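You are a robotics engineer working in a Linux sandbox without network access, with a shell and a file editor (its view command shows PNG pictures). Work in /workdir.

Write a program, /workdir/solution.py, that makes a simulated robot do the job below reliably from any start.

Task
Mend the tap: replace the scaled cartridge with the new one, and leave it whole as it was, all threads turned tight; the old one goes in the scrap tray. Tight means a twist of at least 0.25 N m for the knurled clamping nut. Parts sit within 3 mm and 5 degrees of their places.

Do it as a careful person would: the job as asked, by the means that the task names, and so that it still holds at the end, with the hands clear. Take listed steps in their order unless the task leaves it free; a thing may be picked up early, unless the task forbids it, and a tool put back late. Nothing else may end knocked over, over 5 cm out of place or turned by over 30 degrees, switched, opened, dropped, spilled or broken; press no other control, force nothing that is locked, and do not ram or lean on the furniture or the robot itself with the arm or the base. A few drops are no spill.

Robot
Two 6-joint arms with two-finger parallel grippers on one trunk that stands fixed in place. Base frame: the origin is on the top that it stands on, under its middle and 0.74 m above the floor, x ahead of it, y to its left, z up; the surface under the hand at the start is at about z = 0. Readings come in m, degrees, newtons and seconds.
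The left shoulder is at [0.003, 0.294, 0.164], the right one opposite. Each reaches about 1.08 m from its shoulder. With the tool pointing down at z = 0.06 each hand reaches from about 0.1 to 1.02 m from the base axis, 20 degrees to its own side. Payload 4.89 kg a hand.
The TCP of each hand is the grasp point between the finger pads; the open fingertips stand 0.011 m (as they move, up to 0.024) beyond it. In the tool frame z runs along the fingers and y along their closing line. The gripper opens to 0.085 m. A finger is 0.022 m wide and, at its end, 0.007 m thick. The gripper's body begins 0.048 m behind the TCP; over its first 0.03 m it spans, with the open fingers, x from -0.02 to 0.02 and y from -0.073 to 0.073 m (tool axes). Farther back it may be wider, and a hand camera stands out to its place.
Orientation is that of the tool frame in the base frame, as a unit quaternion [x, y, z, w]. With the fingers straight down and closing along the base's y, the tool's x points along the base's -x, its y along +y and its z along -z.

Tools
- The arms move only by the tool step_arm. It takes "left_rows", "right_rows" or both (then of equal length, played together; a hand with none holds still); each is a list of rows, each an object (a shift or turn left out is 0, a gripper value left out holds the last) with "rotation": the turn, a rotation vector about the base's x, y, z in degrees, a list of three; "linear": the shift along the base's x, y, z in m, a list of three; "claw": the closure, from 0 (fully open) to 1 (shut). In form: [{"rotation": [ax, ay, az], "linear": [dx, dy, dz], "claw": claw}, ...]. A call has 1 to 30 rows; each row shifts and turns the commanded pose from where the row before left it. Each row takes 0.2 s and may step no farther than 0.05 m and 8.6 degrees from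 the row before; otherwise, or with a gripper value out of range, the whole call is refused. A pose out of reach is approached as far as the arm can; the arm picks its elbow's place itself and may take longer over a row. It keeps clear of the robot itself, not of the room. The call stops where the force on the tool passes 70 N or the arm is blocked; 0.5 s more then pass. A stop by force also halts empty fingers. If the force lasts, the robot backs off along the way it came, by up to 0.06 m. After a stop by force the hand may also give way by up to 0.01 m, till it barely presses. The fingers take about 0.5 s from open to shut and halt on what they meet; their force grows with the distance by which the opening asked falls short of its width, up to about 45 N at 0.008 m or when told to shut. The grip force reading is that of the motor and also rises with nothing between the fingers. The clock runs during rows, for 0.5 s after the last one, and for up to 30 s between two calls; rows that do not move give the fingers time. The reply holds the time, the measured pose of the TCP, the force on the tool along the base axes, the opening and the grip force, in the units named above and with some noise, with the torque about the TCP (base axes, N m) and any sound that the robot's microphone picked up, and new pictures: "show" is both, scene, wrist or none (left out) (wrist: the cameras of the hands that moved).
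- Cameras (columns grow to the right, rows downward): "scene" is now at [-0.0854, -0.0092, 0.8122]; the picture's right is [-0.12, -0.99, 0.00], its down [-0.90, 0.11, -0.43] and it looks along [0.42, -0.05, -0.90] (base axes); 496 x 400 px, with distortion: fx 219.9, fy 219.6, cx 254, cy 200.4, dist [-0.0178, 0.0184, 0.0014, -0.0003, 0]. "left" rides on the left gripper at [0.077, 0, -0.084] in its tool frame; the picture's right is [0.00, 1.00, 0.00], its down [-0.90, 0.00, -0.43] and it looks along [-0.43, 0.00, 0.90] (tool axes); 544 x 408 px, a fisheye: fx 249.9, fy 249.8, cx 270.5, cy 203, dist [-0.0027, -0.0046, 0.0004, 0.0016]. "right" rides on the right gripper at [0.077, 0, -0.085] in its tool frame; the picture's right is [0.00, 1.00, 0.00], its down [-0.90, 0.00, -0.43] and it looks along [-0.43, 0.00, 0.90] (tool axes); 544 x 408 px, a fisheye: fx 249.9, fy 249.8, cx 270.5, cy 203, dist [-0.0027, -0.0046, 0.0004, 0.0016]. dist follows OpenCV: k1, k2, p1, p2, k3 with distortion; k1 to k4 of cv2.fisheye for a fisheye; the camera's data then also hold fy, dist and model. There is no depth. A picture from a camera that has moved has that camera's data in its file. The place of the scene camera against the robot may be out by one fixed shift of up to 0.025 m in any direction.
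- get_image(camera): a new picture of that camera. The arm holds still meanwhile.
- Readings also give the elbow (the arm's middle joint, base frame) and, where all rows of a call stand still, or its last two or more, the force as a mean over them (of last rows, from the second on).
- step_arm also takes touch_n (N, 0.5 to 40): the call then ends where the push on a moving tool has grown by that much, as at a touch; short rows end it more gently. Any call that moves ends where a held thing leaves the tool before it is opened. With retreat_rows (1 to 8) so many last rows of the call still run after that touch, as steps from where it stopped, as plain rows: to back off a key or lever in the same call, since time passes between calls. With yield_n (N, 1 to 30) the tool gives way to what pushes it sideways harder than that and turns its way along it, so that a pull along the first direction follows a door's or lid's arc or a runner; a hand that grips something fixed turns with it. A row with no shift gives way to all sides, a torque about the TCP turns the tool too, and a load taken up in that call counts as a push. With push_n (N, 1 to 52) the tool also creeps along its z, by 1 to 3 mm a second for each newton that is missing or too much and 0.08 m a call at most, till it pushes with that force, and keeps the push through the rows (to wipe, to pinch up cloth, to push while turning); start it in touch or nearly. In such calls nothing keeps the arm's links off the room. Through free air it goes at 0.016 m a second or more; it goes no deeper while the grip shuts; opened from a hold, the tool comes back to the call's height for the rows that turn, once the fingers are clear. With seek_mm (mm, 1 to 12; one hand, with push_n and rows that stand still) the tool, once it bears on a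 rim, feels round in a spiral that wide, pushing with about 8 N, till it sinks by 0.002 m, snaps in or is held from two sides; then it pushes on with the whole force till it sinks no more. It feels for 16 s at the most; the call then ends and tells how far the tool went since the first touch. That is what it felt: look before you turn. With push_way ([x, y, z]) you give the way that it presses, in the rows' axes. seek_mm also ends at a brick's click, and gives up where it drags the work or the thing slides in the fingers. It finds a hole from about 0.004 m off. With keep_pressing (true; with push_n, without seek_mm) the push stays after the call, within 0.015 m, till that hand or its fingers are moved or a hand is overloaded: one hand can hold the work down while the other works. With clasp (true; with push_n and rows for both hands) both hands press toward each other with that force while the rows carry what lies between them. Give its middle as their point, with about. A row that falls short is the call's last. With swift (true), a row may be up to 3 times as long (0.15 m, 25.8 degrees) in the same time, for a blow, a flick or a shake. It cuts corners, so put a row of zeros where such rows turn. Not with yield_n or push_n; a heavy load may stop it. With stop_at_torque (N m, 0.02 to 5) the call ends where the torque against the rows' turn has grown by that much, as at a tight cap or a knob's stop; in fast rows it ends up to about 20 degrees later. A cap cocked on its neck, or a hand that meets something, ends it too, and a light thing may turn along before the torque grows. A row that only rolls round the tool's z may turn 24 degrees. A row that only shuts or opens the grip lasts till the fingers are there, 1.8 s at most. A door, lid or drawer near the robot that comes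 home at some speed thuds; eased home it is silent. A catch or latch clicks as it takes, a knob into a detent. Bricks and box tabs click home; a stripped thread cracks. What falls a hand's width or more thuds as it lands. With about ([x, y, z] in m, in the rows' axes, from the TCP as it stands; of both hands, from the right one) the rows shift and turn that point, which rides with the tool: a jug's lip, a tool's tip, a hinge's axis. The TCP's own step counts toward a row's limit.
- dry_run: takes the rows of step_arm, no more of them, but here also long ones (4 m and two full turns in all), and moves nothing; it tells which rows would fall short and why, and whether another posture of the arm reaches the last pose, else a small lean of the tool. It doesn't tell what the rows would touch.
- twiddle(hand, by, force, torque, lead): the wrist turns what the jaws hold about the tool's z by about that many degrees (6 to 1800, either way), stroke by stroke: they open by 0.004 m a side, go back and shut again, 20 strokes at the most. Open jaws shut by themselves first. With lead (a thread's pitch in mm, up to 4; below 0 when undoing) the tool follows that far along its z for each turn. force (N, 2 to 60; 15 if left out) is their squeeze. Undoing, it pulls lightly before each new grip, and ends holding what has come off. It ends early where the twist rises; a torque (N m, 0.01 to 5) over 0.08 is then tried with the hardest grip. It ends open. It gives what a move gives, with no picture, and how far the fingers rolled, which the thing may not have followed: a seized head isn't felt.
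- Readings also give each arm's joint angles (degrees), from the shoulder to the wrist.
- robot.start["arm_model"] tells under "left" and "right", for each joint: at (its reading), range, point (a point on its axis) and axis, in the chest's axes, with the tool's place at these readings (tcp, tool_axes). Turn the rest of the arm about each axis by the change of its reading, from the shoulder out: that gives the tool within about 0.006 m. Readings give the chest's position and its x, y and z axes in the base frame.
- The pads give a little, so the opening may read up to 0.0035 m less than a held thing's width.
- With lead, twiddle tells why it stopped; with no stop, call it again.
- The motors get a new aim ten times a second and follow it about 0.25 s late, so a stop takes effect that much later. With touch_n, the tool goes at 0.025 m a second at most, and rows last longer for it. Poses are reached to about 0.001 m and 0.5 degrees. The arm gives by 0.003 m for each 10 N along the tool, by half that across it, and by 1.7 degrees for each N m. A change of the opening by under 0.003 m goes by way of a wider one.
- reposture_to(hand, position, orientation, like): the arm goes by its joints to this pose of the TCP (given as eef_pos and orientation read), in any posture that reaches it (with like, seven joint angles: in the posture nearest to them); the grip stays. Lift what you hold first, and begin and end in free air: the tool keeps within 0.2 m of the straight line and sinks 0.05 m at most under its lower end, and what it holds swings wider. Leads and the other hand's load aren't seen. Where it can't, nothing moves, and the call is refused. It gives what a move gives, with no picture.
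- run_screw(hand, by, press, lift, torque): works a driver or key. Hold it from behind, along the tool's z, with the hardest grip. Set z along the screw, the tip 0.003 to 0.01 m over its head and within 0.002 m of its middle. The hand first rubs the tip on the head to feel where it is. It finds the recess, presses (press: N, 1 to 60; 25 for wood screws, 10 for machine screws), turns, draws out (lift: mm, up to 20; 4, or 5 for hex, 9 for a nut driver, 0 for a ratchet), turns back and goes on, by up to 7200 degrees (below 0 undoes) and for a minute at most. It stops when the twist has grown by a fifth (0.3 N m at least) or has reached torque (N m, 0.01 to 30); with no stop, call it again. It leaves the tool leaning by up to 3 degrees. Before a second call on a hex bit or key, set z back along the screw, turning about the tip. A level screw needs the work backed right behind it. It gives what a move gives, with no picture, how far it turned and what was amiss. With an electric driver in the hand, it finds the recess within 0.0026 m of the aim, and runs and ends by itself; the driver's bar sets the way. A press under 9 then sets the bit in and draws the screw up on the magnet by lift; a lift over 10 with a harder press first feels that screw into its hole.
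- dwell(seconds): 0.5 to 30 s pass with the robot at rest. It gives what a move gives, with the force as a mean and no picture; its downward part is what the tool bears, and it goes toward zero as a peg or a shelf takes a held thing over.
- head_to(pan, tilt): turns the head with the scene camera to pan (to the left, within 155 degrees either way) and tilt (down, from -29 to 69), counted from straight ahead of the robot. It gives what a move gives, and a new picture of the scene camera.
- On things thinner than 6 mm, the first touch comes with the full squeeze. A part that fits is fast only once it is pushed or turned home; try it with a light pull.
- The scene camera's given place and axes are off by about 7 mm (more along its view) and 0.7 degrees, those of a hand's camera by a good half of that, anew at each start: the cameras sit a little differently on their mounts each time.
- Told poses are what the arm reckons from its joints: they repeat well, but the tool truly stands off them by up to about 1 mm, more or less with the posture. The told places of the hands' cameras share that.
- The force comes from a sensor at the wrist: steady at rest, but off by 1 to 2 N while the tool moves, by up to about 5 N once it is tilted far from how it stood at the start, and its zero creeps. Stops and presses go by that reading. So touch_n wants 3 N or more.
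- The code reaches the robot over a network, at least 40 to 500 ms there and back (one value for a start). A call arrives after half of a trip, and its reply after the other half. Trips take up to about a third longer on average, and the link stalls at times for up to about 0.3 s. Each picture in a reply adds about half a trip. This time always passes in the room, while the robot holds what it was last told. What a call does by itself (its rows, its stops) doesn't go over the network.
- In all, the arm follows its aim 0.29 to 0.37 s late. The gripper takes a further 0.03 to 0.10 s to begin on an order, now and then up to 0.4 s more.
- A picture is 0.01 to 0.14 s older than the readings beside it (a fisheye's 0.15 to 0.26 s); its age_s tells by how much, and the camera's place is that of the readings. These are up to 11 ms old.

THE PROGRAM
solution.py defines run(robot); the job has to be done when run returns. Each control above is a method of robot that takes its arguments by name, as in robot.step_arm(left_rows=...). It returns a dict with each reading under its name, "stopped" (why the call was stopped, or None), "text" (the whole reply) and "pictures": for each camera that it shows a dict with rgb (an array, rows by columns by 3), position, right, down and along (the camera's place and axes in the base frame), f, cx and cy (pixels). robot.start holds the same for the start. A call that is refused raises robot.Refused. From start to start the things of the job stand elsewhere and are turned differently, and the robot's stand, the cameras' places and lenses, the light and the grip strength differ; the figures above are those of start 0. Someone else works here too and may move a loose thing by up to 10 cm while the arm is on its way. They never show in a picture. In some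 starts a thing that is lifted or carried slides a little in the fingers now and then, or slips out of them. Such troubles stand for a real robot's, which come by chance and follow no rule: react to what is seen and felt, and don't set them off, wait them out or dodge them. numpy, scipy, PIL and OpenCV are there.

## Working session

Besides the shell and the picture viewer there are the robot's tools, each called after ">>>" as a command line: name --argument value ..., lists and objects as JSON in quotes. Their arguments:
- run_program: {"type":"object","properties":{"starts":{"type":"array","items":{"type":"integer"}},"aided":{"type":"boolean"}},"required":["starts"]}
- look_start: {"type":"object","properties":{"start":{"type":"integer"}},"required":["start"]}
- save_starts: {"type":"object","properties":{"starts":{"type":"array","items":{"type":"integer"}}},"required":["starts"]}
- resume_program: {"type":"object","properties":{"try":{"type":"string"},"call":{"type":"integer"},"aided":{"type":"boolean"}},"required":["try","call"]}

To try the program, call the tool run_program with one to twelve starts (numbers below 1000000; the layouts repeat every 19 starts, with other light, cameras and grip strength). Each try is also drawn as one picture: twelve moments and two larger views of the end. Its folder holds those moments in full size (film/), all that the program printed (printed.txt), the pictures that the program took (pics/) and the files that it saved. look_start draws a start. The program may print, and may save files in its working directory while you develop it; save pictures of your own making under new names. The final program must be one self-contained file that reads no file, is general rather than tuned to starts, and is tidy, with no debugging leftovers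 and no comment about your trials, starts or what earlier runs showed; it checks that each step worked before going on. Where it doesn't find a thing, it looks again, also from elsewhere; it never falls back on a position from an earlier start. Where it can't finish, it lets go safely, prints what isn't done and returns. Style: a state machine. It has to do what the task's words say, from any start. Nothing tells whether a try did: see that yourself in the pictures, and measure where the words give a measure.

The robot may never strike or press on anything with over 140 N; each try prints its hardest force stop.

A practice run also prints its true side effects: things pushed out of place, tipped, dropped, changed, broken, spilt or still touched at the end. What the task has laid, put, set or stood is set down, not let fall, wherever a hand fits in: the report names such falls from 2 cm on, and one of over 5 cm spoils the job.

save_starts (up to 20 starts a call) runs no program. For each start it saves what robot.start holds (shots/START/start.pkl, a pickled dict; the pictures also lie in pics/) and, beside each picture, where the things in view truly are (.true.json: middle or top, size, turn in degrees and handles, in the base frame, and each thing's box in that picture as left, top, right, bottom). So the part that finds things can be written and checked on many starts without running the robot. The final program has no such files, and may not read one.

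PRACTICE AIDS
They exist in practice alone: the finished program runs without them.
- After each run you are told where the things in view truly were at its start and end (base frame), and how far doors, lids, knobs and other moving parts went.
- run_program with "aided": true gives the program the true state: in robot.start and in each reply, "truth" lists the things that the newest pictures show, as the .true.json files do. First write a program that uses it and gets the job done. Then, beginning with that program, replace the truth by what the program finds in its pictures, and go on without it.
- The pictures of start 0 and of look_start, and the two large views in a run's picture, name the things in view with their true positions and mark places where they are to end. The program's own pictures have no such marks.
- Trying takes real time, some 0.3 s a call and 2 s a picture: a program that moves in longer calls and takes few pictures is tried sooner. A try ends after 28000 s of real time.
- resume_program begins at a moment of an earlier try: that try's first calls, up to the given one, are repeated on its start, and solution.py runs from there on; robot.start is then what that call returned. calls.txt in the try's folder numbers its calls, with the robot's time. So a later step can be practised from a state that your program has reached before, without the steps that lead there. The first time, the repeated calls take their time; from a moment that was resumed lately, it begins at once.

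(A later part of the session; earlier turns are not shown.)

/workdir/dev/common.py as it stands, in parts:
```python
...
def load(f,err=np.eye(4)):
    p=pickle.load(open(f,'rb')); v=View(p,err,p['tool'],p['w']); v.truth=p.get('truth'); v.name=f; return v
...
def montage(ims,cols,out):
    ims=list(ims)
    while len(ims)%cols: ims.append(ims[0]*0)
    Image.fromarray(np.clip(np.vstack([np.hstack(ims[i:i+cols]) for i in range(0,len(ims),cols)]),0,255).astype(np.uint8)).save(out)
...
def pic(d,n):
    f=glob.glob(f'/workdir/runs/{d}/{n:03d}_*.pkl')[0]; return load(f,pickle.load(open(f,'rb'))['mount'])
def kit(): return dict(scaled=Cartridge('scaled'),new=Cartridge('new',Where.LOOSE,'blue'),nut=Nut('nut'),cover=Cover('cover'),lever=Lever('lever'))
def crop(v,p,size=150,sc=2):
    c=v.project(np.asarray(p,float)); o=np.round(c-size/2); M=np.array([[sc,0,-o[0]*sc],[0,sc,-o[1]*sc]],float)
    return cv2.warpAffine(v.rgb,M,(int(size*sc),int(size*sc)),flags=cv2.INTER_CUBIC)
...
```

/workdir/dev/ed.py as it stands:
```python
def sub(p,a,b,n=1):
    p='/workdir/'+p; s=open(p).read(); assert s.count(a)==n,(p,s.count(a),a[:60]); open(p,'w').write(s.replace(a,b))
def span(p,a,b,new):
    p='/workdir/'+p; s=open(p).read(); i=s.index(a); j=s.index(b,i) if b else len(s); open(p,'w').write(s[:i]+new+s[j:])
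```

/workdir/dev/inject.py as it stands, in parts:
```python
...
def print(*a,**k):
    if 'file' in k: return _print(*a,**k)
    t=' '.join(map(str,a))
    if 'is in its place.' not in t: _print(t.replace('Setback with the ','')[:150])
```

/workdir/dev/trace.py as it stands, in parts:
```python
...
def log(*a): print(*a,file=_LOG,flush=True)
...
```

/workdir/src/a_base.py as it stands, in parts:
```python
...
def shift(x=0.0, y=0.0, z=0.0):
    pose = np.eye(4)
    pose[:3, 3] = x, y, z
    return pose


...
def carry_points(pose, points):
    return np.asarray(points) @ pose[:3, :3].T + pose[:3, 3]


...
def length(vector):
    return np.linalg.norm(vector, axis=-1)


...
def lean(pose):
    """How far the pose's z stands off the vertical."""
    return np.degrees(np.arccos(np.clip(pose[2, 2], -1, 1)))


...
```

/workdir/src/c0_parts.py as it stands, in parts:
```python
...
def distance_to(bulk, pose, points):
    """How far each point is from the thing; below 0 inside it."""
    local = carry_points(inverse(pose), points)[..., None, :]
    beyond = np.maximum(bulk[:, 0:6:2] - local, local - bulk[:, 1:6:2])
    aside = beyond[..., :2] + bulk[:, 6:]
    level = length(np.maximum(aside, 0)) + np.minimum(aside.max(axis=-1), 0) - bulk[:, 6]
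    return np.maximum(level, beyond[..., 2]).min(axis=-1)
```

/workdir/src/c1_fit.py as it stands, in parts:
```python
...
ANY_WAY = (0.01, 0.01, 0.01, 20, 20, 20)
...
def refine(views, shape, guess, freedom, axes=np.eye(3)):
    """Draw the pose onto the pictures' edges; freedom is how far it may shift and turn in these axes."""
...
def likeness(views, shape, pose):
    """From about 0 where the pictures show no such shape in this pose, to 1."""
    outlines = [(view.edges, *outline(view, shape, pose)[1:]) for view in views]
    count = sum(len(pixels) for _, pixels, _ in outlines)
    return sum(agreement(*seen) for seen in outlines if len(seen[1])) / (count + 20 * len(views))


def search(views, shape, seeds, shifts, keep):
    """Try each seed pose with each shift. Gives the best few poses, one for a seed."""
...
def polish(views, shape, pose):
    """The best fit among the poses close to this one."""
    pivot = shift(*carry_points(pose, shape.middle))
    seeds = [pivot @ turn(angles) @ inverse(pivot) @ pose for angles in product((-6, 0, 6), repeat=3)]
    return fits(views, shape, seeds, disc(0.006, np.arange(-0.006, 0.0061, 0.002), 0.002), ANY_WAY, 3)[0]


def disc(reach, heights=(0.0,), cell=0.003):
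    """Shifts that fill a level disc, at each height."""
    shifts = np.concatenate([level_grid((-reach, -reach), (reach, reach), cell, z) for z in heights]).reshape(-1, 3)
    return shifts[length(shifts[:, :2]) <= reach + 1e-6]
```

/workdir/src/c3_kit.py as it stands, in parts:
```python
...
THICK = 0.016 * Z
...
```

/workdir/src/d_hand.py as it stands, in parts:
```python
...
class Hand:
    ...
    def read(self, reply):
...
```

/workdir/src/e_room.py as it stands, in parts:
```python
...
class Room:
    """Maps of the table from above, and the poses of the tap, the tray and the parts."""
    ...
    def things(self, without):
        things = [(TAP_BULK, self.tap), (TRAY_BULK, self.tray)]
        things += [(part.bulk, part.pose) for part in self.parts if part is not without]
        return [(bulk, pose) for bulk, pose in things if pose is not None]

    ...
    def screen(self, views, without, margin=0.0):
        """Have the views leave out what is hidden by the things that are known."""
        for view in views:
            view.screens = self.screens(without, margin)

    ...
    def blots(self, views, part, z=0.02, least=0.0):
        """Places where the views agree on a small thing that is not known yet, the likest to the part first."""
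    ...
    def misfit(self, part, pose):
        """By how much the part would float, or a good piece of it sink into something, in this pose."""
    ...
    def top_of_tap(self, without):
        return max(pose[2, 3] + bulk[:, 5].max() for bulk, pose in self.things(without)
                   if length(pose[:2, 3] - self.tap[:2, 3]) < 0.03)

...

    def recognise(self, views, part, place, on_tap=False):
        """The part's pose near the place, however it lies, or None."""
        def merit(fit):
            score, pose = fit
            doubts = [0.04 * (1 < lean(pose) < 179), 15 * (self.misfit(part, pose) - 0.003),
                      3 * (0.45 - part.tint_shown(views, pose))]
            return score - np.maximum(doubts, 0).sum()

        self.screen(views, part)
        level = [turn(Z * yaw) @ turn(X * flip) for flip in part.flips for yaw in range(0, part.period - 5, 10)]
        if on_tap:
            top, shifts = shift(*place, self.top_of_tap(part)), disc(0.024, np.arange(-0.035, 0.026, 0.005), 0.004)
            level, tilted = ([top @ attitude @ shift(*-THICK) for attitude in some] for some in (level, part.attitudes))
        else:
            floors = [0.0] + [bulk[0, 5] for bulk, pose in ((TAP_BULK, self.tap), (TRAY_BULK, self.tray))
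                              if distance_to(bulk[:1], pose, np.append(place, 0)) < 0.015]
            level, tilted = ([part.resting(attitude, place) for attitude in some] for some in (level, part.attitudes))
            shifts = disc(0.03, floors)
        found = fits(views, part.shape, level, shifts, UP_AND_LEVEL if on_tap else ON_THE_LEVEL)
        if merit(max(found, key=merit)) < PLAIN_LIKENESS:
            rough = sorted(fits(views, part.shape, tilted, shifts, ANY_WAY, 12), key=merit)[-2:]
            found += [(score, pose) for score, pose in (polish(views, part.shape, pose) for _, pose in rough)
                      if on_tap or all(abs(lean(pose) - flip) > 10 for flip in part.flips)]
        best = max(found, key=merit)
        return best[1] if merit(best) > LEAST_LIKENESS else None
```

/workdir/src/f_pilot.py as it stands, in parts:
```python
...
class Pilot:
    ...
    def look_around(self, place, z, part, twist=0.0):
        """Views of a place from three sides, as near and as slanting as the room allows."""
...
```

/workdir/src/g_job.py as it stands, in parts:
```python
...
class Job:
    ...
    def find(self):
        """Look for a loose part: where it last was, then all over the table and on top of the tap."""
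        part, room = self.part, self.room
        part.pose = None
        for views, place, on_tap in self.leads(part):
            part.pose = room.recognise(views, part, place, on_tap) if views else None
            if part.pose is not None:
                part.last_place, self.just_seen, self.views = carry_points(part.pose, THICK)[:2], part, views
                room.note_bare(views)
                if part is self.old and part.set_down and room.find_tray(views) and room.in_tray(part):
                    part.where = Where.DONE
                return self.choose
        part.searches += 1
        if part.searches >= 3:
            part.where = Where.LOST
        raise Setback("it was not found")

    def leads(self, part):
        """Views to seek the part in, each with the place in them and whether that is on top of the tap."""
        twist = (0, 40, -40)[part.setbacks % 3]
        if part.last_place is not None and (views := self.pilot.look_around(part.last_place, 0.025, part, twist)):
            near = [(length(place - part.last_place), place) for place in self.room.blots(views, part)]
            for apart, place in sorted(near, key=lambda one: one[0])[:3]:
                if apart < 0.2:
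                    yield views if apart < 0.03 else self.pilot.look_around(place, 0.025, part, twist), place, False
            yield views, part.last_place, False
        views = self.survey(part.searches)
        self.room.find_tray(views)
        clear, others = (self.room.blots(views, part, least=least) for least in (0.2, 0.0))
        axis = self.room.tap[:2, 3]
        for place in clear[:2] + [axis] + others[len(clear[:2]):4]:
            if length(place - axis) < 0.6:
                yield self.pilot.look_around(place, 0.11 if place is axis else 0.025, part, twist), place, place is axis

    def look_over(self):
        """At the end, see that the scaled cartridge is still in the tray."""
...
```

>>> run_program --starts '[0,102,104,105,106,107,108,109,111,113,116,117]' --aided true

```text
start 0: the program ran to its end; ended at 741 s after 475 calls; force stops 0; side effects: none; picture: runs/024_start0/film.png
truly, at the start (base frame, m): new cartridge middle [0.151, -0.012, 0.035], turned -72.0 degrees; chrome tap cover middle [0.285, -0.1, 0.094], turned -90.0 degrees; spare tap lever middle [0.322, -0.1, 0.13], turned -90.0 degrees; scrap tray top [0.389, 0.093, 0.004], turned -80.0 degrees; tap leaflet middle [0.6, 0.203, 0.133], turned -88.0 degrees; scrap tray middle [0.389, 0.093, 0.014], turned -80.0 degrees
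truly, at the end (base frame, m): new cartridge middle [0.285, -0.1, 0.093], turned 90.0 degrees; chrome tap cover middle [0.285, -0.1, 0.094], turned -6.0 degrees; spare tap lever middle [0.322, -0.1, 0.13], turned -90.0 degrees; scaled cartridge middle [0.386, 0.089, 0.039], turned -45.0 degrees; scrap tray top [0.389, 0.093, 0.004], turned -80.0 degrees; scrap tray middle [0.389, 0.093, 0.014], turned -80.0 degrees; tap leaflet middle [0.6, 0.203, 0.133], turned -88.0 degrees
scaled cartridge (lift): it has left the fingers
The tap is mended.

start 102: the program ran to its end; ended at 900 s after 735 calls; force stops 0; side effects: none; picture: runs/024_start102/film.png
truly, at the start (base frame, m): new cartridge middle [0.25, 0.028, 0.035], turned 131.0 degrees; chrome tap cover middle [0.285, -0.1, 0.094], turned -90.0 degrees; spare tap lever middle [0.322, -0.1, 0.13], turned -90.0 degrees; scrap tray top [0.381, 0.222, 0.004], turned -86.0 degrees; tap leaflet middle [0.626, 0.247, 0.133], turned -108.0 degrees; scrap tray middle [0.381, 0.222, 0.014], turned -86.0 degrees
truly, at the end (base frame, m): new cartridge middle [0.285, -0.1, 0.093], turned 90.0 degrees; chrome tap cover middle [0.285, -0.1, 0.094], turned -80.0 degrees; spare tap lever middle [0.322, -0.1, 0.13], turned -90.0 degrees; scaled cartridge middle [0.38, 0.221, 0.039], turned -120.0 degrees; scrap tray top [0.381, 0.222, 0.004], turned -86.0 degrees; scrap tray middle [0.381, 0.222, 0.014], turned -86.0 degrees; tap leaflet middle [0.626, 0.247, 0.133], turned -108.0 degrees
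lever (set_aside): injected
cover (lift): injected
scaled cartridge (scrap): injected
new cartridge (fit): injected
cover (fit): it has shifted in the fingers
cover (fit): it has shifted in the fingers
cover (set_aside): there is no place where it can be stood
The tap is mended.

start 104: the program ran to its end; ended at 961 s after 741 calls; force stops 0; side effects: none; picture: runs/024_start104/film.png
truly, at the start (base frame, m): new cartridge middle [0.209, 0.061, 0.035], turned 177.0 degrees; chrome tap cover middle [0.285, -0.1, 0.094], turned -90.0 degrees; spare tap lever middle [0.322, -0.1, 0.13], turned -90.0 degrees; scrap tray top [0.369, 0.223, 0.004], turned -96.0 degrees; tap leaflet middle [0.591, 0.129, 0.133], turned -90.0 degrees; scrap tray middle [0.369, 0.223, 0.014], turned -96.0 degrees
truly, at the end (base frame, m): new cartridge middle [0.285, -0.1, 0.093], turned -90.0 degrees; chrome tap cover middle [0.285, -0.1, 0.094], turned 34.0 degrees; spare tap lever middle [0.322, -0.1, 0.13], turned -90.0 degrees; scaled cartridge middle [0.369, 0.214, 0.039], turned -75.0 degrees; scrap tray top [0.369, 0.223, 0.004], turned -96.0 degrees; scrap tray middle [0.369, 0.223, 0.014], turned -96.0 degrees; tap leaflet middle [0.591, 0.129, 0.133], turned -90.0 degrees
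lever (set_aside): injected
scaled cartridge (scrap): injected
cover (fit): injected
lever (fit): injected
lever (pick): the fingers met something on their way in
lever (set_aside): injected
The tap is mended.

start 105: the program ran to its end; ended at 647 s after 488 calls; force stops 0; side effects: sr tap nut on the floor; picture: runs/024_start105/film.png
truly, at the start (base frame, m): new cartridge middle [0.398, 0.037, 0.035], turned -80.0 degrees; chrome tap cover middle [0.285, -0.1, 0.094], turned -90.0 degrees; spare tap lever middle [0.322, -0.1, 0.13], turned -90.0 degrees; scrap tray top [0.304, 0.174, 0.004], turned -80.0 degrees; tap leaflet middle [0.644, 0.09, 0.133], turned -100.0 degrees; scrap tray middle [0.304, 0.174, 0.014], turned -80.0 degrees
truly, at the end (base frame, m): new cartridge middle [0.285, -0.1, 0.093], turned 90.0 degrees; knurled clamping nut middle [-0.512, 0.09, -0.715], turned -176.0 degrees; chrome tap cover middle [0.425, -0.205, 0.014], turned -102.0 degrees; spare tap lever middle [0.126, -0.054, 0.014], turned -140.0 degrees; scaled cartridge middle [0.305, 0.17, 0.039], turned -30.0 degrees; scrap tray top [0.304, 0.174, 0.004], turned -80.0 degrees; scrap tray middle [0.304, 0.174, 0.014], turned -80.0 degrees
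lever (set_aside): injected
clamping nut (fit): injected
clamping nut (find): it was not found
clamping nut (find): it was not found
clamping nut (find): it was not found
Not done: the clamping nut could not be found; the cover is not in its place; the lever is not in its place.

start 106: the program ran to its end; ended at 1055 s after 889 calls; force stops 0; side effects: sr cartridge old was dropped, not set down; sr tap lever was dropped, not set down; picture: runs/024_start106/film.png
truly, at the start (base frame, m): new cartridge middle [0.132, -0.138, 0.035], turned 141.0 degrees; chrome tap cover middle [0.235, -0.05, 0.094], turned -90.0 degrees; spare tap lever middle [0.272, -0.05, 0.13], turned -90.0 degrees; scrap tray top [0.336, 0.143, 0.004], turned -128.0 degrees; tap leaflet middle [0.563, 0.07, 0.133], turned -82.0 degrees; scrap tray middle [0.336, 0.143, 0.014], turned -128.0 degrees
truly, at the end (base frame, m): new cartridge middle [0.235, -0.05, 0.093], turned -90.0 degrees; chrome tap cover middle [0.235, -0.05, 0.094], turned 32.0 degrees; spare tap lever middle [0.272, -0.05, 0.13], turned -89.0 degrees; scaled cartridge middle [0.33, 0.145, 0.039], turned 30.0 degrees; scrap tray top [0.336, 0.143, 0.004], turned -128.0 degrees; scrap tray middle [0.336, 0.143, 0.014], turned -128.0 degrees; tap leaflet middle [0.563, 0.07, 0.133], turned -82.0 degrees
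lever (set_aside): injected
cover (set_aside): injected
scaled cartridge (scrap): injected
scaled cartridge (pick): it is no longer where it was seen
new cartridge (fit): injected
lever (fit): injected
lever (set_aside): it has left the fingers
lever (fit): injected
The tap is mended.

start 107: the program ran to its end; ended at 967 s after 660 calls; force stops 0; side effects: none; picture: runs/024_start107/film.png
truly, at the start (base frame, m): new cartridge middle [0.11, 0.095, 0.035], turned 78.0 degrees; chrome tap cover middle [0.285, -0.05, 0.094], turned -90.0 degrees; spare tap lever middle [0.322, -0.05, 0.13], turned -90.0 degrees; scrap tray top [0.289, 0.192, 0.004], turned -116.0 degrees; tap leaflet middle [0.654, 0.12, 0.133], turned -99.0 degrees; scrap tray middle [0.289, 0.192, 0.014], turned -116.0 degrees
truly, at the end (base frame, m): new cartridge middle [0.285, -0.05, 0.093], turned -90.0 degrees; chrome tap cover middle [0.285, -0.05, 0.094], turned -115.0 degrees; spare tap lever middle [0.322, -0.05, 0.13], turned -90.0 degrees; scaled cartridge middle [0.29, 0.185, 0.039], turned -60.0 degrees; scrap tray top [0.288, 0.19, 0.004], turned -116.0 degrees; scrap tray middle [0.288, 0.19, 0.014], turned -116.0 degrees
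scaled cartridge (scrap): injected
new cartridge (fit): injected
cover (fit): it has shifted in the fingers
cover (fit): injected
The tap is mended.

start 108: the program ran to its end; ended at 1149 s after 829 calls; force stops 0; side effects: none; picture: runs/024_start108/film.png
truly, at the start (base frame, m): new cartridge middle [0.381, 0.078, 0.035], turned 141.0 degrees; chrome tap cover middle [0.285, -0.1, 0.094], turned -90.0 degrees; spare tap lever middle [0.322, -0.1, 0.13], turned -90.0 degrees; scrap tray top [0.185, 0.088, 0.004], turned -116.0 degrees; tap leaflet middle [0.658, 0.017, 0.133], turned -86.0 degrees
truly, at the end (base frame, m): new cartridge middle [0.285, -0.1, 0.093], turned -89.0 degrees; chrome tap cover middle [0.285, -0.1, 0.094], turned 12.0 degrees; spare tap lever middle [0.322, -0.1, 0.13], turned -90.0 degrees; scaled cartridge middle [0.184, 0.085, 0.039], turned -30.0 degrees; scrap tray top [0.184, 0.089, 0.004], turned -116.0 degrees; scrap tray middle [0.184, 0.089, 0.014], turned -116.0 degrees
lever (set_aside): injected
new cartridge (fit): injected
cover (fit): injected
lever (set_aside): injected
lever (set_aside): injected
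lever (set_aside): it has left the fingers
lever (inspect): it does not sit fast
The tap is mended.

start 109: the program ran to its end; ended at 842 s after 650 calls; force stops 0; side effects: none; picture: runs/024_start109/film.png
truly, at the start (base frame, m): new cartridge middle [0.141, 0.145, 0.035], turned 167.0 degrees; chrome tap cover middle [0.285, 0.0, 0.094], turned -90.0 degrees; spare tap lever middle [0.322, 0.0, 0.13], turned -90.0 degrees; scrap tray top [0.316, 0.183, 0.004], turned -93.0 degrees; tap leaflet middle [0.588, 0.289, 0.133], turned -81.0 degrees
truly, at the end (base frame, m): new cartridge middle [0.285, 0.0, 0.093], turned 90.0 degrees; chrome tap cover middle [0.285, 0.0, 0.094], turned 56.0 degrees; spare tap lever middle [0.322, 0.0, 0.13], turned -90.0 degrees; scaled cartridge middle [0.333, 0.182, 0.039], turned -102.0 degrees; scrap tray top [0.325, 0.184, 0.004], turned -96.0 degrees; scrap tray middle [0.325, 0.184, 0.014], turned -96.0 degrees; tap leaflet middle [0.588, 0.289, 0.133], turned -81.0 degrees
lever (set_aside): injected
scaled cartridge (scrap): injected
lever (set_aside): injected
lever (set_aside): injected
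The tap is mended.

start 111: the program ran to its end; ended at 1295 s after 918 calls; force stops 0; side effects: none; picture: runs/024_start111/film.png
truly, at the start (base frame, m): new cartridge middle [0.161, 0.095, 0.035], turned 140.0 degrees; chrome tap cover middle [0.235, -0.05, 0.094], turned -90.0 degrees; spare tap lever middle [0.272, -0.05, 0.13], turned -90.0 degrees; scrap tray top [0.214, 0.278, 0.004], turned -55.0 degrees; tap leaflet middle [0.603, 0.153, 0.133], turned -79.0 degrees
truly, at the end (base frame, m): new cartridge middle [0.235, -0.05, 0.093], turned 90.0 degrees; chrome tap cover middle [0.235, -0.05, 0.094], turned -45.0 degrees; spare tap lever middle [0.272, -0.05, 0.13], turned -90.0 degrees; scaled cartridge middle [0.214, 0.275, 0.039], turned -30.0 degrees; scrap tray top [0.214, 0.278, 0.004], turned -55.0 degrees; scrap tray middle [0.214, 0.278, 0.014], turned -55.0 degrees
clamping nut (lift): it has left the fingers
clamping nut (set_aside): injected
new cartridge (fit): injected
clamping nut (set_aside): there is no place where it can be stood
clamping nut (set_aside): it cannot be made out in the fingers
cover (fit): injected
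lever (fit): injected
lever (fit): injected
lever (fit): injected
The tap is mended.

start 113: the program ran to its end; ended at 1185 s after 792 calls; force stops 0; side effects: none; picture: runs/024_start113/film.png
truly, at the start (base frame, m): new cartridge middle [0.149, -0.091, 0.035], turned -54.0 degrees; chrome tap cover middle [0.285, -0.05, 0.094], turned -90.0 degrees; spare tap lever middle [0.322, -0.05, 0.13], turned -90.0 degrees; scrap tray top [0.239, 0.2, 0.004], turned 7.0 degrees; tap leaflet middle [0.602, 0.224, 0.133], turned -106.0 degrees
truly, at the end (base frame, m): new cartridge middle [0.285, -0.05, 0.093], turned 89.0 degrees; chrome tap cover middle [0.285, -0.05, 0.094], turned -100.0 degrees; spare tap lever middle [0.377, -0.261, 0.014], turned 122.0 degrees; scaled cartridge middle [0.238, 0.195, 0.039], turned -45.0 degrees; scrap tray top [0.239, 0.2, 0.004], turned 7.0 degrees; scrap tray middle [0.239, 0.2, 0.014], turned 7.0 degrees; tap leaflet middle [0.602, 0.224, 0.133], turned -106.0 degrees
lever (set_aside): it has left the fingers
lever (find): it was not found
lever (find): it was not found
lever (lift): injected
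lever (find): it was not found
clamping nut (set_aside): injected
scaled cartridge (lift): injected
scaled cartridge (scrap): it has left the fingers
scaled cartridge (scrap): it has left the fingers
cover (fit): it has shifted in the fingers
Not done: the lever could not be found.

start 116: the program ran to its end; ended at 1164 s after 834 calls; force stops 0; side effects: sr tap lever was dropped, not set down; picture: runs/024_start116/film.png
truly, at the start (base frame, m): new cartridge middle [0.228, 0.158, 0.035], turned 179.0 degrees; chrome tap cover middle [0.285, -0.05, 0.094], turned -90.0 degrees; spare tap lever middle [0.322, -0.05, 0.13], turned -90.0 degrees; scrap tray top [0.375, 0.155, 0.004], turned -111.0 degrees; tap leaflet middle [0.588, 0.197, 0.133], turned -87.0 degrees
truly, at the end (base frame, m): new cartridge middle [0.285, -0.05, 0.093], turned -91.0 degrees; chrome tap cover middle [0.285, -0.05, 0.094], turned 76.0 degrees; spare tap lever middle [0.322, -0.05, 0.13], turned -90.0 degrees; scaled cartridge middle [0.375, 0.151, 0.039], turned -120.0 degrees; scrap tray top [0.375, 0.155, 0.004], turned -111.0 degrees; scrap tray middle [0.375, 0.155, 0.014], turned -111.0 degrees; tap leaflet middle [0.588, 0.197, 0.133], turned -87.0 degrees
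scaled cartridge (lift): injected
new cartridge (fit): injected
lever (fit): injected
lever (fit): injected
lever (fit): injected
The tap is mended.

start 117: the program ran to its end; ended at 1364 s after 832 calls; force stops 0; side effects: none; picture: runs/024_start117/film.png
truly, at the start (base frame, m): new cartridge middle [0.137, -0.031, 0.035], turned 113.0 degrees; chrome tap cover middle [0.285, -0.1, 0.094], turned -90.0 degrees; spare tap lever middle [0.322, -0.1, 0.13], turned -90.0 degrees; scrap tray top [0.36, 0.187, 0.004], turned -124.0 degrees; tap leaflet middle [0.634, 0.043, 0.133], turned -93.0 degrees; scrap tray middle [0.36, 0.187, 0.014], turned -124.0 degrees
truly, at the end (base frame, m): new cartridge middle [0.285, -0.1, 0.093], turned -90.0 degrees; chrome tap cover middle [0.285, -0.1, 0.094], turned 58.0 degrees; spare tap lever middle [0.322, -0.1, 0.13], turned -90.0 degrees; scaled cartridge middle [0.36, 0.18, 0.039], turned 45.0 degrees; scrap tray top [0.36, 0.187, 0.004], turned -124.0 degrees; scrap tray middle [0.36, 0.187, 0.014], turned -124.0 degrees; tap leaflet middle [0.634, 0.043, 0.133], turned -93.0 degrees
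lever (set_aside): injected
scaled cartridge (scrap): injected
scaled cartridge (set_aside): it cannot be made out in the fingers
scaled cartridge (set_aside): it has left the fingers
new cartridge (fit): injected
lever (fit): injected
lever (fit): injected
The tap is mended.
```

```bash
cd /workdir; cat > dev/part.sh <<'E'
#!/bin/sh
# part.sh rundir part
awk "/^[A-Z]/{f=/$2/} f" /workdir/runs/$1/log.txt | grep "take_up\|carry\|check_hold\|!!\|recognise\|blots\|LAY_\|lower\|INSPECT" | sed -E "s/ f\[[^]]*\] mz[^ ]*//; s/'([0-9.-]+) [^']*'/\1/g; s/ +/ /g; s/([0-9])\.[0-9]?([] ])/\1\2/g" | cut -c1-${3:-130}
E
chmod +x dev/part.sh; dev/part.sh 024_start113 lever; echo; dev/part.sh 024_start102 cover | grep -v blots | tail -22
```

```text
 blots [(295, -54), (310, 550), (245, 425), (490, -39), (240, 140)]
 blots [(150, -89), (280, 550), (60, -19), (465, 55), (130, -454)]
 take_up [37 0 30] pt[37 0 28] w20+16 rel0
 !! Setback('it has left the fingers') t99 p[322 -50 184] r-37 s0 w10 stopped in row 1 
 blots []
 blots []
 recognise pics[23, 24, 25] None [0.29, 0.23] true ([0.327, -0.054, 0.11], -101.0, 54)
 !! Setback('it was not found') t140 p[246 -18 199] r-87 s0 w85 
 blots [(565, 550), (380, 550), (245, 550), (490, 550)]
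 blots [(565, 550), (380, 550), (245, 550), (490, 550), (620, 550)]
 recognise pics[31, 32, 33] None [0.24, 0.22] true ([0.327, -0.054, 0.11], -101.0, 54)
 !! Setback('it was not found') t196 p[310 -6 200] r-162 s0 w85 
 blots []
 blots []
 recognise pics[39, 40, 41] [288 -51 125] y-3 l53 [0.28, 0.40] true ([0.327, -0.054, 0.11], -101.0, 54)
 take_up [48 0 17] pt[39 0 28] w20+16 rel30
 !! Setback('injected') t286 p[339 -60 206] r-27 s26 w25 
 blots []
 blots [(215, 550), (15, 370), (330, -79)]
 recognise pics[49, 50, 51] None [0.19, 0.20] true ([0.348, -0.085, 0.05], -155.0, 66)
 recognise pics[52, 53] None [0.24, 0.23] true ([0.348, -0.085, 0.05], -155.0, 66)
 recognise pics[54, 55, 56] None [0.21, 0.17] true ([0.348, -0.085, 0.05], -155.0, 66)
 !! Setback('it was not found') t375 p[ 351 -101 195 ] r-76 s0 w85 

 recognise pics[33, 34, 35] [ 285 -100 81] y16 l0 [0.36, 0.36] true ([0.285, -0.1, 0.096], -94.0, 0)
 take_up [ 0 0 21] pt[ 0 0 13] w56+16 rel0
 carry [ 425 -205 0] y-60 l0 t187 p[ 425 -205 36] r-72 s0 w56 
 check_hold True pic38 [ 0 0 21] [0.45, 0.30] true [1 0 7] tilt 0
 recognise pics[39, 40, 41] [ 424 -204 0 ] y1 l0 [0.30, 0.47] true ([0.424, -0.204, 0.014], -95.0, 0)
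 recognise pics[105, 106, 107] [ 424 -204 0 ] y-3 l0 [0.50, 0.45] true ([0.424, -0.204, 0.014], -95.0, 0)
 take_up [ 0 0 21] pt[ 0 0 13] w56+16 rel0
 check_hold True pic110 [ 0 0 16] [0.45, 0.27] true [-0 -0 2] tilt 0
 !! Setback('it has shifted in the fingers') t702 p[284 -99 173] r-5 s0 w56 
 carry [160 169 7] y90 l15 t709 p[159 166 38] r25 s15 w56 
 check_hold True pic111 [ 0 0 16] [0.49, 0.50] true [ 0 -0 2] tilt 15
 recognise pics[112, 113, 114] [160 162 0 ] y-1 l0 [0.50, 0.48] true ([0.16, 0.163, 0.014], 72.0, 0)
 take_up [ 0 0 21] pt[ 0 0 13] w56+16 rel0
 check_hold True pic117 [ 0 -0 14] [0.47, 0.31] true [-0 -0 0] tilt 0
 !! Setback('it has shifted in the fingers') t748 p[284 -99 172] r-5 s0 w56 
 !! Fumble('there is no place where it can be stood') t750 p[285 -99 182] r-5 s0 w56 
LAY_DOWN cover t750 p[285 -99 182] r-5 s0 w56 cpu44
 recognise pics[118, 119, 120] [ 439 -384 0 ] y1 l0 [0.31, 0.45] true ([0.439, -0.384, 0.014], 146.0, 0)
 take_up [-0 0 21] pt[ 0 0 13] w56+16 rel0
 check_hold True pic123 [-0 0 21] [0.47, 0.47] true [-0 -0 7] tilt 0
 lower None proud -0 at [-0 -0 80] y29 l0.0
INSPECT cover t817 p[ 284 -100 149] r-5 s0 w72 cpu46
```

```bash
cd /workdir/dev && cat >> common.py <<'E'
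NAMES=dict(scaled='scaled cartridge',new='new cartridge',nut='clamping nut',cover='cover',lever='lever')
def scene(d,ns):
    K=kit(); R=Room(list(K.values())); R.open_table,R.bare,R.tap,R.tray,M=pickle.load(open(f'/workdir/runs/{d}/room.pk','rb'))
    p=pickle.load(open(glob.glob(f'/workdir/runs/{d}/{ns[0]:03d}_*.pkl')[0],'rb')); R.tray=p['tray']
    for k in K: K[k].pose=p['parts'][NAMES[k]]
    return K,R,[pic(d,n) for n in ns]
E
cat > tmp_a.py <<'E'
from common import *
d='024_start113'; ims=[]
for ns,c in (((23,24,25,31),(0.327,-.054,.11)),((52,53,54,55),(.348,-.085,.05))):
    ims+=[crop(pic(d,n),c,200,1.5) for n in ns]
montage(ims,4,'/tmp/m.png')
E
python3 tmp_a.py
```

```text
(no output)
```

View /tmp/m.png

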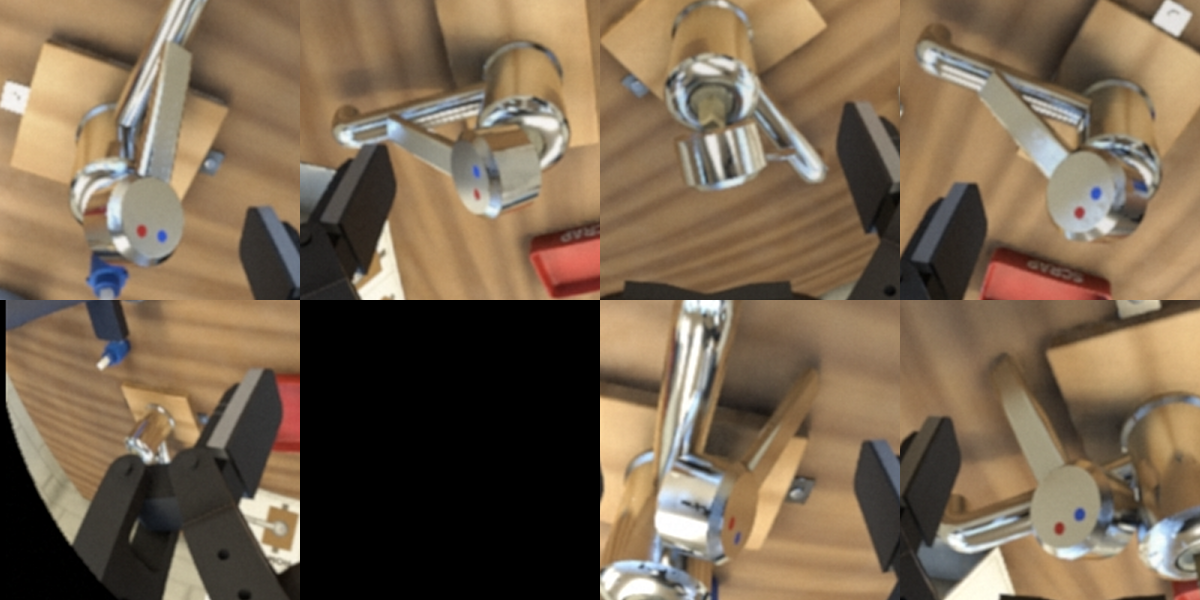

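```bash
cd /workdir/dev && cat > tmp_a.py <<'E'
from common import *
d='024_start113'
for ns,c,rad,lo in (((23,24,25),(0.327,-.054,.11),.024,-.035),((31,32,33),(0.327,-.054,.11),.024,-.035),((49,50,51),(.348,-.085,.05),.06,-.06))[int(sys.argv[1]):int(sys.argv[2])]:
    K,R,vs=scene(d,ns); part=K['lever']; R.screen(vs,part); t=time.time()
    top=shift(*R.tap[:2,3],R.top_of_tap(part)); shifts=disc(rad,np.arange(lo,0.026,0.005),0.004)
    seeds=[top@a@shift(*-THICK) for a in part.attitudes]
    rough=search(vs,part.shape,seeds,shifts,80); print(ns,'search',round(time.time()-t)); t=time.time()
    for i,p in enumerate(rough):
        q=refine(vs,part.shape,p,ANY_WAY); s=likeness(vs,part.shape,q); e=length(carry_points(q,part.shape.middle)-c)
        if e<.008 or i<4: print(' ',i,f'like {s:.2f} err {e*1000:.0f} lean {lean(q):.0f} mis {R.misfit(part,p)*1000:.0f} {R.misfit(part,q)*1000:.0f}',(carry_points(q,THICK)-top[:3,3])*1000,Rotation.from_matrix(q[:3,:3]).as_euler('ZYX',degrees=True).round())
    print('refine',round(time.time()-t))
E
(python3 tmp_a.py 0 2 > /tmp/o0 & python3 tmp_a.py 2 3 > /tmp/o1; wait); cat /tmp/o0 /tmp/o1
```

```text
(23, 24, 25) search 41
  0 like 0.24 err 26 lean 176 mis 67 68 [ -3.536  -0.436 -35.449] [   3.    4. -179.]
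  1 like 0.18 err 23 lean 168 mis 57 56 [  0.896   0.871 -29.431] [   1.   12. -177.]
  2 like 0.10 err 24 lean 155 mis 57 60 [ -0.672   1.942 -31.677] [  -8.    9. -157.]
  3 like 0.23 err 22 lean 154 mis 67 75 [  1.166   3.346 -39.05 ] [  -9.   -3. -154.]
  42 like 0.13 err 7 lean 151 mis 57 59 [  2.056  -1.41  -31.07 ] [  4. -28. 174.]
  45 like 0.17 err 3 lean 89 mis -0 -0 [17.029 -3.627  5.099] [ -9.  41. -89.]
  59 like 0.37 err 1 lean 54 mis -0 0 [15.    -6.502  7.259] [ 9. 50. 23.]
  64 like 0.26 err 0 lean 54 mis -0 0 [14.425 -6.915  5.87 ] [10. 46. 32.]
  65 like 0.18 err 1 lean 53 mis -0 -0 [17.82  -3.908  8.172] [-0. 53.  1.]
  73 like 0.14 err 7 lean 94 mis -0 -0 [ 19.481 -11.266   4.876] [ -1.  40. -95.]
refine 3
(31, 32, 33) search 40
  0 like 0.14 err 20 lean 152 mis 47 53 [  0.375   0.215 -27.967] [ -1.  10. 153.]
  1 like 0.17 err 17 lean 150 mis 57 57 [  1.512   5.307 -30.097] [ -11.    2. -150.]
  2 like 0.19 err 21 lean 176 mis 67 68 [  3.317   3.619 -35.748] [-10.   0. 176.]
  3 like 0.20 err 25 lean 36 mis 47 52 [  0.572   2.157 -27.489] [-10.  28. -24.]
  39 like 0.32 err 4 lean 58 mis -0 0 [14.939 -5.63   6.634] [13. 52. 30.]
  42 like 0.16 err 7 lean 91 mis 0 -0 [12.55  -7.879  0.646] [10. 42. 92.]
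  50 like 0.19 err 7 lean 55 mis 0 0 [15.614 -4.809  4.693] [-7. 55.  2.]
  62 like 0.19 err 7 lean 61 mis -0 0 [15.721 -7.099  4.665] [21. 53. 36.]
refine 6
(49, 50, 51) search 105
  0 like 0.17 err 59 lean 162 mis 67 85 [ -5.02    3.665 -43.928] [  3.  -0. 162.]
  1 like 0.18 err 36 lean 93 mis 8 8 [ 35.752  -5.047 -53.474] [-11.   2. -93.]
  2 like 0.18 err 54 lean 168 mis 57 65 [  2.387  -0.937 -34.02 ] [   0.   12. -179.]
  3 like 0.05 err 30 lean 87 mis 9 9 [ 34.378  -4.379 -60.607] [-13.   8. -87.]
refine 3
```

```bash
cd /workdir && python3 - <<'E'
exec(open('dev/ed.py').read())
sub('src/e_room.py','''            top, shifts = shift(*place, self.top_of_tap(part)), disc(0.024, np.arange(-0.035, 0.026, 0.005), 0.004)
            level, tilted = ([top @ attitude @ shift(*-THICK) for attitude in some] for some in (level, part.attitudes))
''','''            top = shift(*place, self.top_of_tap(part))
            level, tilted = ([top @ attitude @ shift(*-THICK) for attitude in some] for some in (level, part.attitudes))
            shifts = self.perches(part) - top[:3, 3]
''')
sub('src/e_room.py','''    def recognise(self, views''','''    def perches(self, part):
        """Where the thick of the part may be if it has fallen onto the tap: over its seat, or on top of something."""
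        points = self.tap[:3, 3] + disc(0.06, np.arange(0.07, 0.17, 0.004), 0.004)
        gap, lower = (np.min([distance_to(bulk, pose, points - down * Z) for bulk, pose in self.things(part)], axis=0)
                      for down in (0, 0.02))
        over_seat = (length(points[:, :2] - self.tap[:2, 3]) < 0.015) & (points[:, 2] > part.seat + THICK[2] - 0.003)
        return points[(gap < 0.03) & (over_seat | ((gap > 0) & (lower < gap - 0.003)))]

    def recognise(self, views''')
sub('src/g_job.py','''                part.last_place, self.just_seen, self.views = carry_points(part.pose, THICK)[:2], part, views
''','''                part.last_place, part.searches = carry_points(part.pose, THICK)[:2], 0
                self.just_seen, self.views = part, views
''')
sub('src/g_job.py','''        clear, others = (self.room.blots(views, part, least=least) for least in (0.2, 0.0))
        axis = self.room.tap[:2, 3]
        for place in clear[:2] + [axis] + others[len(clear[:2]):4]:
            if length(place - axis) < 0.6:
                yield self.pilot.look_around(place, 0.11 if place is axis else 0.025, part, twist), place, place is axis
''','''        axis = self.room.tap[:2, 3]
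        clear, others = ([place for place in self.room.blots(views, part, least=least) if length(place - axis) < 0.55]
                         for least in (0.2, 0.0))
        for place in clear[:2] + [axis] + others[len(clear[:2]):4]:
            yield self.pilot.look_around(place, 0.11 if place is axis else 0.025, part, twist), place, place is axis
''')
E
cd dev; cat > t28.py <<'E'
# replay all recognise calls aimed at the tap's top
from common import *
import re
C=[]
for f in sorted(glob.glob('/workdir/runs/02[34]_*/log.txt')):
    d=f.split('/')[-2]
    for l in open(f):
        if l.startswith('FIND '): n=l.split()[1].replace('clamping','nut')
        if 'recognise pics' in l:
            ns=eval(re.search(r'pics(\[.*?\])',l)[1]); t=l.split('true')[1].strip()
            p=[pickle.load(open(glob.glob(f'/workdir/runs/{d}/{i:03d}_*.pkl')[0],'rb'))['tool'] for i in ns]
            if abs(p[0][2,3]-.2)<.002 or abs(p[0][2,3]-.21)<.002: C.append((d,n,ns,eval(t)))
C=[c for c in C if c[3] and (c[3][0][2]>.075 or c[1]!='lever' or '113' in c[0] or '117' in c[0]) and not(c[3][0][2]==.093 and c[2][0]>57)]
for d,n,ns,t in C[int(sys.argv[1])::2]:
    K,R,vs=scene(d,ns); part=K[n]; t0=time.time(); P=R.recognise(vs,part,R.tap[:2,3],True); on=t[0][2]>.075
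    if P is not None or on: print(d,n,ns[0],'true',t,'got',None if P is None else f'err {length(carry_points(P,part.shape.middle)-t[0])*1000:.0f} lean {lean(P):.0f} like {likeness(vs,part.shape,P):.2f}',len(R.perches(part)),f'{time.time()-t0:.0f}s',flush=True)
print(len(C))
E
(python3 t28.py 0 > /tmp/o0 & python3 t28.py 1 > /tmp/o1; wait); cat /tmp/o0 /tmp/o1
```

```text
023_start100 lever 23 true ([0.272, -0.1, 0.13], -90.0, 0) got err 0 lean 0 like 0.45 4222 2s
023_start104 nut 35 true ([0.283, -0.099, 0.101], 4.0, 15) got err 1 lean 15 like 0.55 6400 6s
023_start105 scaled 55 true ([0.285, -0.1, 0.093], -90.0, 0) got err 1 lean 0 like 0.37 4622 5s
023_start107 scaled 49 true ([0.285, -0.05, 0.093], -89.0, 0) got err 1 lean 0 like 0.36 4622 4s
024_start0 scaled 41 true ([0.285, -0.1, 0.093], -89.0, 0) got err 2 lean 0 like 0.39 4622 5s
024_start104 scaled 45 true ([0.286, -0.1, 0.1], -105.0, 0) got err 2 lean 0 like 0.35 4622 5s
024_start111 nut 35 true ([0.235, -0.053, 0.102], -39.0, 18) got err 0 lean 19 like 0.50 6400 7s
024_start113 lever 23 true ([0.327, -0.054, 0.11], -101.0, 54) got None 4222 111s
024_start113 lever 39 true ([0.327, -0.054, 0.11], -101.0, 54) got err 1 lean 53 like 0.40 4222 95s
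49
023_start102 cover 33 true ([0.296, -0.109, 0.111], -109.0, 42) got err 1 lean 45 like 0.41 6154 6s
023_start103 cover 29 true ([0.29, -0.114, 0.111], -100.0, 42) got err 1 lean 41 like 0.42 6161 7s
023_start104 scaled 51 true ([0.285, -0.1, 0.093], -89.0, 0) got err 2 lean 0 like 0.39 4622 7s
023_start105 cover 33 true ([0.296, -0.11, 0.111], -98.0, 41) got err 1 lean 40 like 0.40 6157 5s
023_start106 scaled 54 true ([0.235, -0.05, 0.093], -89.0, 0) got err 1 lean 0 like 0.40 4622 2s
023_start107 scaled 57 true ([0.285, -0.05, 0.093], -89.0, 0) got err 1 lean 0 like 0.30 4622 7s
023_start108 cover 33 true ([0.285, -0.1, 0.096], -87.0, 0) got err 1 lean 0 like 0.37 6155 6s
023_start108 new 85 true ([0.27, -0.109, 0.11], -74.0, 67) got err 1 lean 67 like 0.43 4622 6s
023_start110 nut 35 true ([0.284, -0.102, 0.101], -3.0, 15) got err 1 lean 15 like 0.48 6400 6s
024_start102 cover 33 true ([0.285, -0.1, 0.096], -94.0, 0) got err 1 lean 0 like 0.36 6159 4s
024_start113 lever 31 true ([0.327, -0.054, 0.11], -101.0, 54) got None 4222 91s
024_start116 scaled 41 true ([0.285, -0.05, 0.093], -91.0, 0) got err 1 lean 0 like 0.40 4622 6s
49
```

```bash
cd /workdir/dev && cat > tmp_a.py <<'E'
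from common import *
d='024_start113'
for ns,c in (((23,24,25),(0.327,-.054,.11)),((31,32,33),(0.327,-.054,.11)),((49,50,51),(.348,-.085,.05)),((54,55,56),(.348,-.085,.05)))[int(sys.argv[1])::2]:
    K,R,vs=scene(d,ns); part=K['lever']; R.screen(vs,part); t=time.time()
    top=shift(*R.tap[:2,3],R.top_of_tap(part)); shifts=R.perches(part)-top[:3,3]
    seeds=[top@a@shift(*-THICK) for a in part.attitudes]
    rough=search(vs,part.shape,seeds,shifts,150); print(ns,'search',round(time.time()-t)); t=time.time(); k=0
    for i,p in enumerate(rough):
        q=refine(vs,part.shape,p,ANY_WAY); s=likeness(vs,part.shape,q); e=length(carry_points(q,part.shape.middle)-c); k+=R.misfit(part,p)<.008
        if e<.012 or i<3: print(' ',i,k,f'like {s:.2f} err {e*1000:.0f} lean {lean(q):.0f} mis {R.misfit(part,p)*1000:.0f} {R.misfit(part,q)*1000:.0f}',((carry_points(q,THICK)-R.tap[:3,3])*1000).round(),Rotation.from_matrix(q[:3,:3]).as_euler('ZYX',degrees=True).round(),f'{polish(vs,part.shape,q)[0]:.2f}')
E
(python3 tmp_a.py 0 > /tmp/o0 & python3 tmp_a.py 1 > /tmp/o1; wait); cat /tmp/o0 /tmp/o1
```

```text
(23, 24, 25) search 89
  0 1 like 0.14 err 44 lean 90 mis 6 6 [40.  0. 95.] [ -8.  27. -90.] 0.23
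  1 1 like 0.14 err 51 lean 86 mis 8 8 [34. -2. 76.] [-14.  15. -86.] 0.19
  2 2 like 0.21 err 15 lean 90 mis 8 7 [ 17.   8. 114.] [-18.  27. -90.] 0.26
  9 8 like 0.15 err 9 lean 147 mis 25 26 [  8.   3. 113.] [  -8.   13. -150.] 0.17
  26 24 like 0.19 err 9 lean 89 mis 1 2 [ 19.   9. 128.] [-21.  40. -89.] 0.24
  34 32 like 0.37 err 1 lean 54 mis -0 0 [ 15.  -6. 135.] [ 8. 50. 24.] 0.37
  51 48 like 0.16 err 10 lean 87 mis -0 -0 [ 17.  -0. 131.] [20. 42. 85.] 0.20
  57 52 like 0.16 err 12 lean 151 mis -0 -0 [ 21.   4. 136.] [ -10.   28. -178.] 0.21
  59 54 like 0.18 err 1 lean 53 mis -0 -0 [ 18.  -4. 136.] [-0. 53.  1.] 0.37
  62 56 like 0.15 err 12 lean 140 mis 17 18 [  9.   5. 118.] [ -21.   27. -149.] 0.18
  65 59 like 0.26 err 2 lean 50 mis 2 0 [ 14.  -7. 133.] [ 7. 46. 23.] 0.37
  70 64 like 0.13 err 6 lean 91 mis -0 -0 [ 15. -13. 138.] [  1.  42. -91.] 0.21
  92 82 like 0.16 err 11 lean 88 mis 3 4 [ 18.   6. 124.] [-30.  42. -88.] 0.20
  99 89 like 0.13 err 7 lean 57 mis -0 -0 [ 15.   4. 142.] [-8. 57.  6.] 0.37
  102 92 like 0.14 err 10 lean 140 mis -0 -0 [ 17. -12. 134.] [   1.   28. -150.] 0.18
  106 96 like 0.16 err 9 lean 49 mis 0 0 [ 17.   2. 126.] [ 1. 43. 26.] 0.37
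  107 97 like 0.14 err 9 lean 41 mis 2 2 [ 17.  -0. 139.] [ 1. 41.  1.] 0.26
  116 105 like 0.11 err 9 lean 57 mis -0 -0 [ 20. -16. 143.] [12. 57.  5.] 0.37
  125 113 like 0.10 err 12 lean 59 mis -0 -0 [ 20.   6. 133.] [ -3.  56. -23.] 0.13
  130 118 like 0.10 err 7 lean 57 mis -0 -0 [ 20.  -0. 137.] [  4.  55. -20.] 0.16
  136 123 like 0.17 err 8 lean 61 mis -0 0 [ 16.  -5. 133.] [22. 53. 36.] 0.37
  149 136 like 0.13 err 7 lean 137 mis -0 -0 [ 16.   1. 133.] [   1.   43. -177.] 0.15
(49, 50, 51) search 69
  0 1 like 0.18 err 36 lean 93 mis 8 8 [36. -5. 75.] [-11.   2. -93.] 0.11
  1 2 like 0.13 err 37 lean 91 mis 8 9 [31.  1. 78.] [-12.  15. -91.] 0.13
  2 2 like 0.15 err 37 lean 94 mis 9 9 [27.  1. 83.] [-18.  13. -94.] 0.23
(31, 32, 33) search 85
  0 0 like 0.18 err 51 lean 42 mis 8 9 [32. -6. 78.] [ -9.  23. -36.] 0.22
  1 0 like 0.06 err 50 lean 80 mis 10 10 [28. -3. 78.] [ -6.  21. -80.] 0.22
  2 1 like 0.13 err 38 lean 147 mis 6 7 [33. -5. 79.] [ 12. -12. 149.] 0.19
  55 34 like 0.32 err 4 lean 57 mis -0 0 [ 15.  -6. 135.] [13. 52. 30.] 0.36
  66 39 like 0.17 err 6 lean 92 mis -1 -1 [ 12.  -8. 130.] [10. 42. 92.] 0.18
  68 41 like 0.19 err 7 lean 55 mis 0 0 [ 16.  -4. 133.] [-6. 55.  3.] 0.37
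  83 52 like 0.19 err 8 lean 166 mis 17 19 [  3.   6. 117.] [ -6.  13. 176.] 0.20
  86 54 like 0.20 err 6 lean 60 mis -0 0 [ 16.  -7. 133.] [19. 53. 35.] 0.37
  113 70 like 0.20 err 9 lean 59 mis -0 -0 [ 15.  -7. 133.] [-3. 56. 25.] 0.36
  115 71 like 0.24 err 4 lean 52 mis -0 -0 [ 15.  -6. 134.] [ 2. 52.  9.] 0.37
  120 75 like 0.19 err 4 lean 52 mis -0 -0 [ 15.  -9. 135.] [ 8. 43. 31.] 0.37
  125 80 like 0.24 err 9 lean 56 mis -0 0 [ 15.  -6. 135.] [-13.  55.   9.] 0.36
  133 85 like 0.12 err 10 lean 142 mis 25 21 [  4.   7. 116.] [-17.  18. 146.] 0.17
(54, 55, 56) search 69
  0 1 like 0.14 err 27 lean 93 mis 7 8 [ 39. -10.  76.] [ -3.  54. -96.] 0.22
  1 2 like 0.15 err 27 lean 95 mis 8 10 [ 44. -10.  76.] [ -5.  57. -99.] 0.20
  2 2 like 0.12 err 37 lean 92 mis 8 8 [35. -4. 89.] [-11.  24. -92.] 0.14
```

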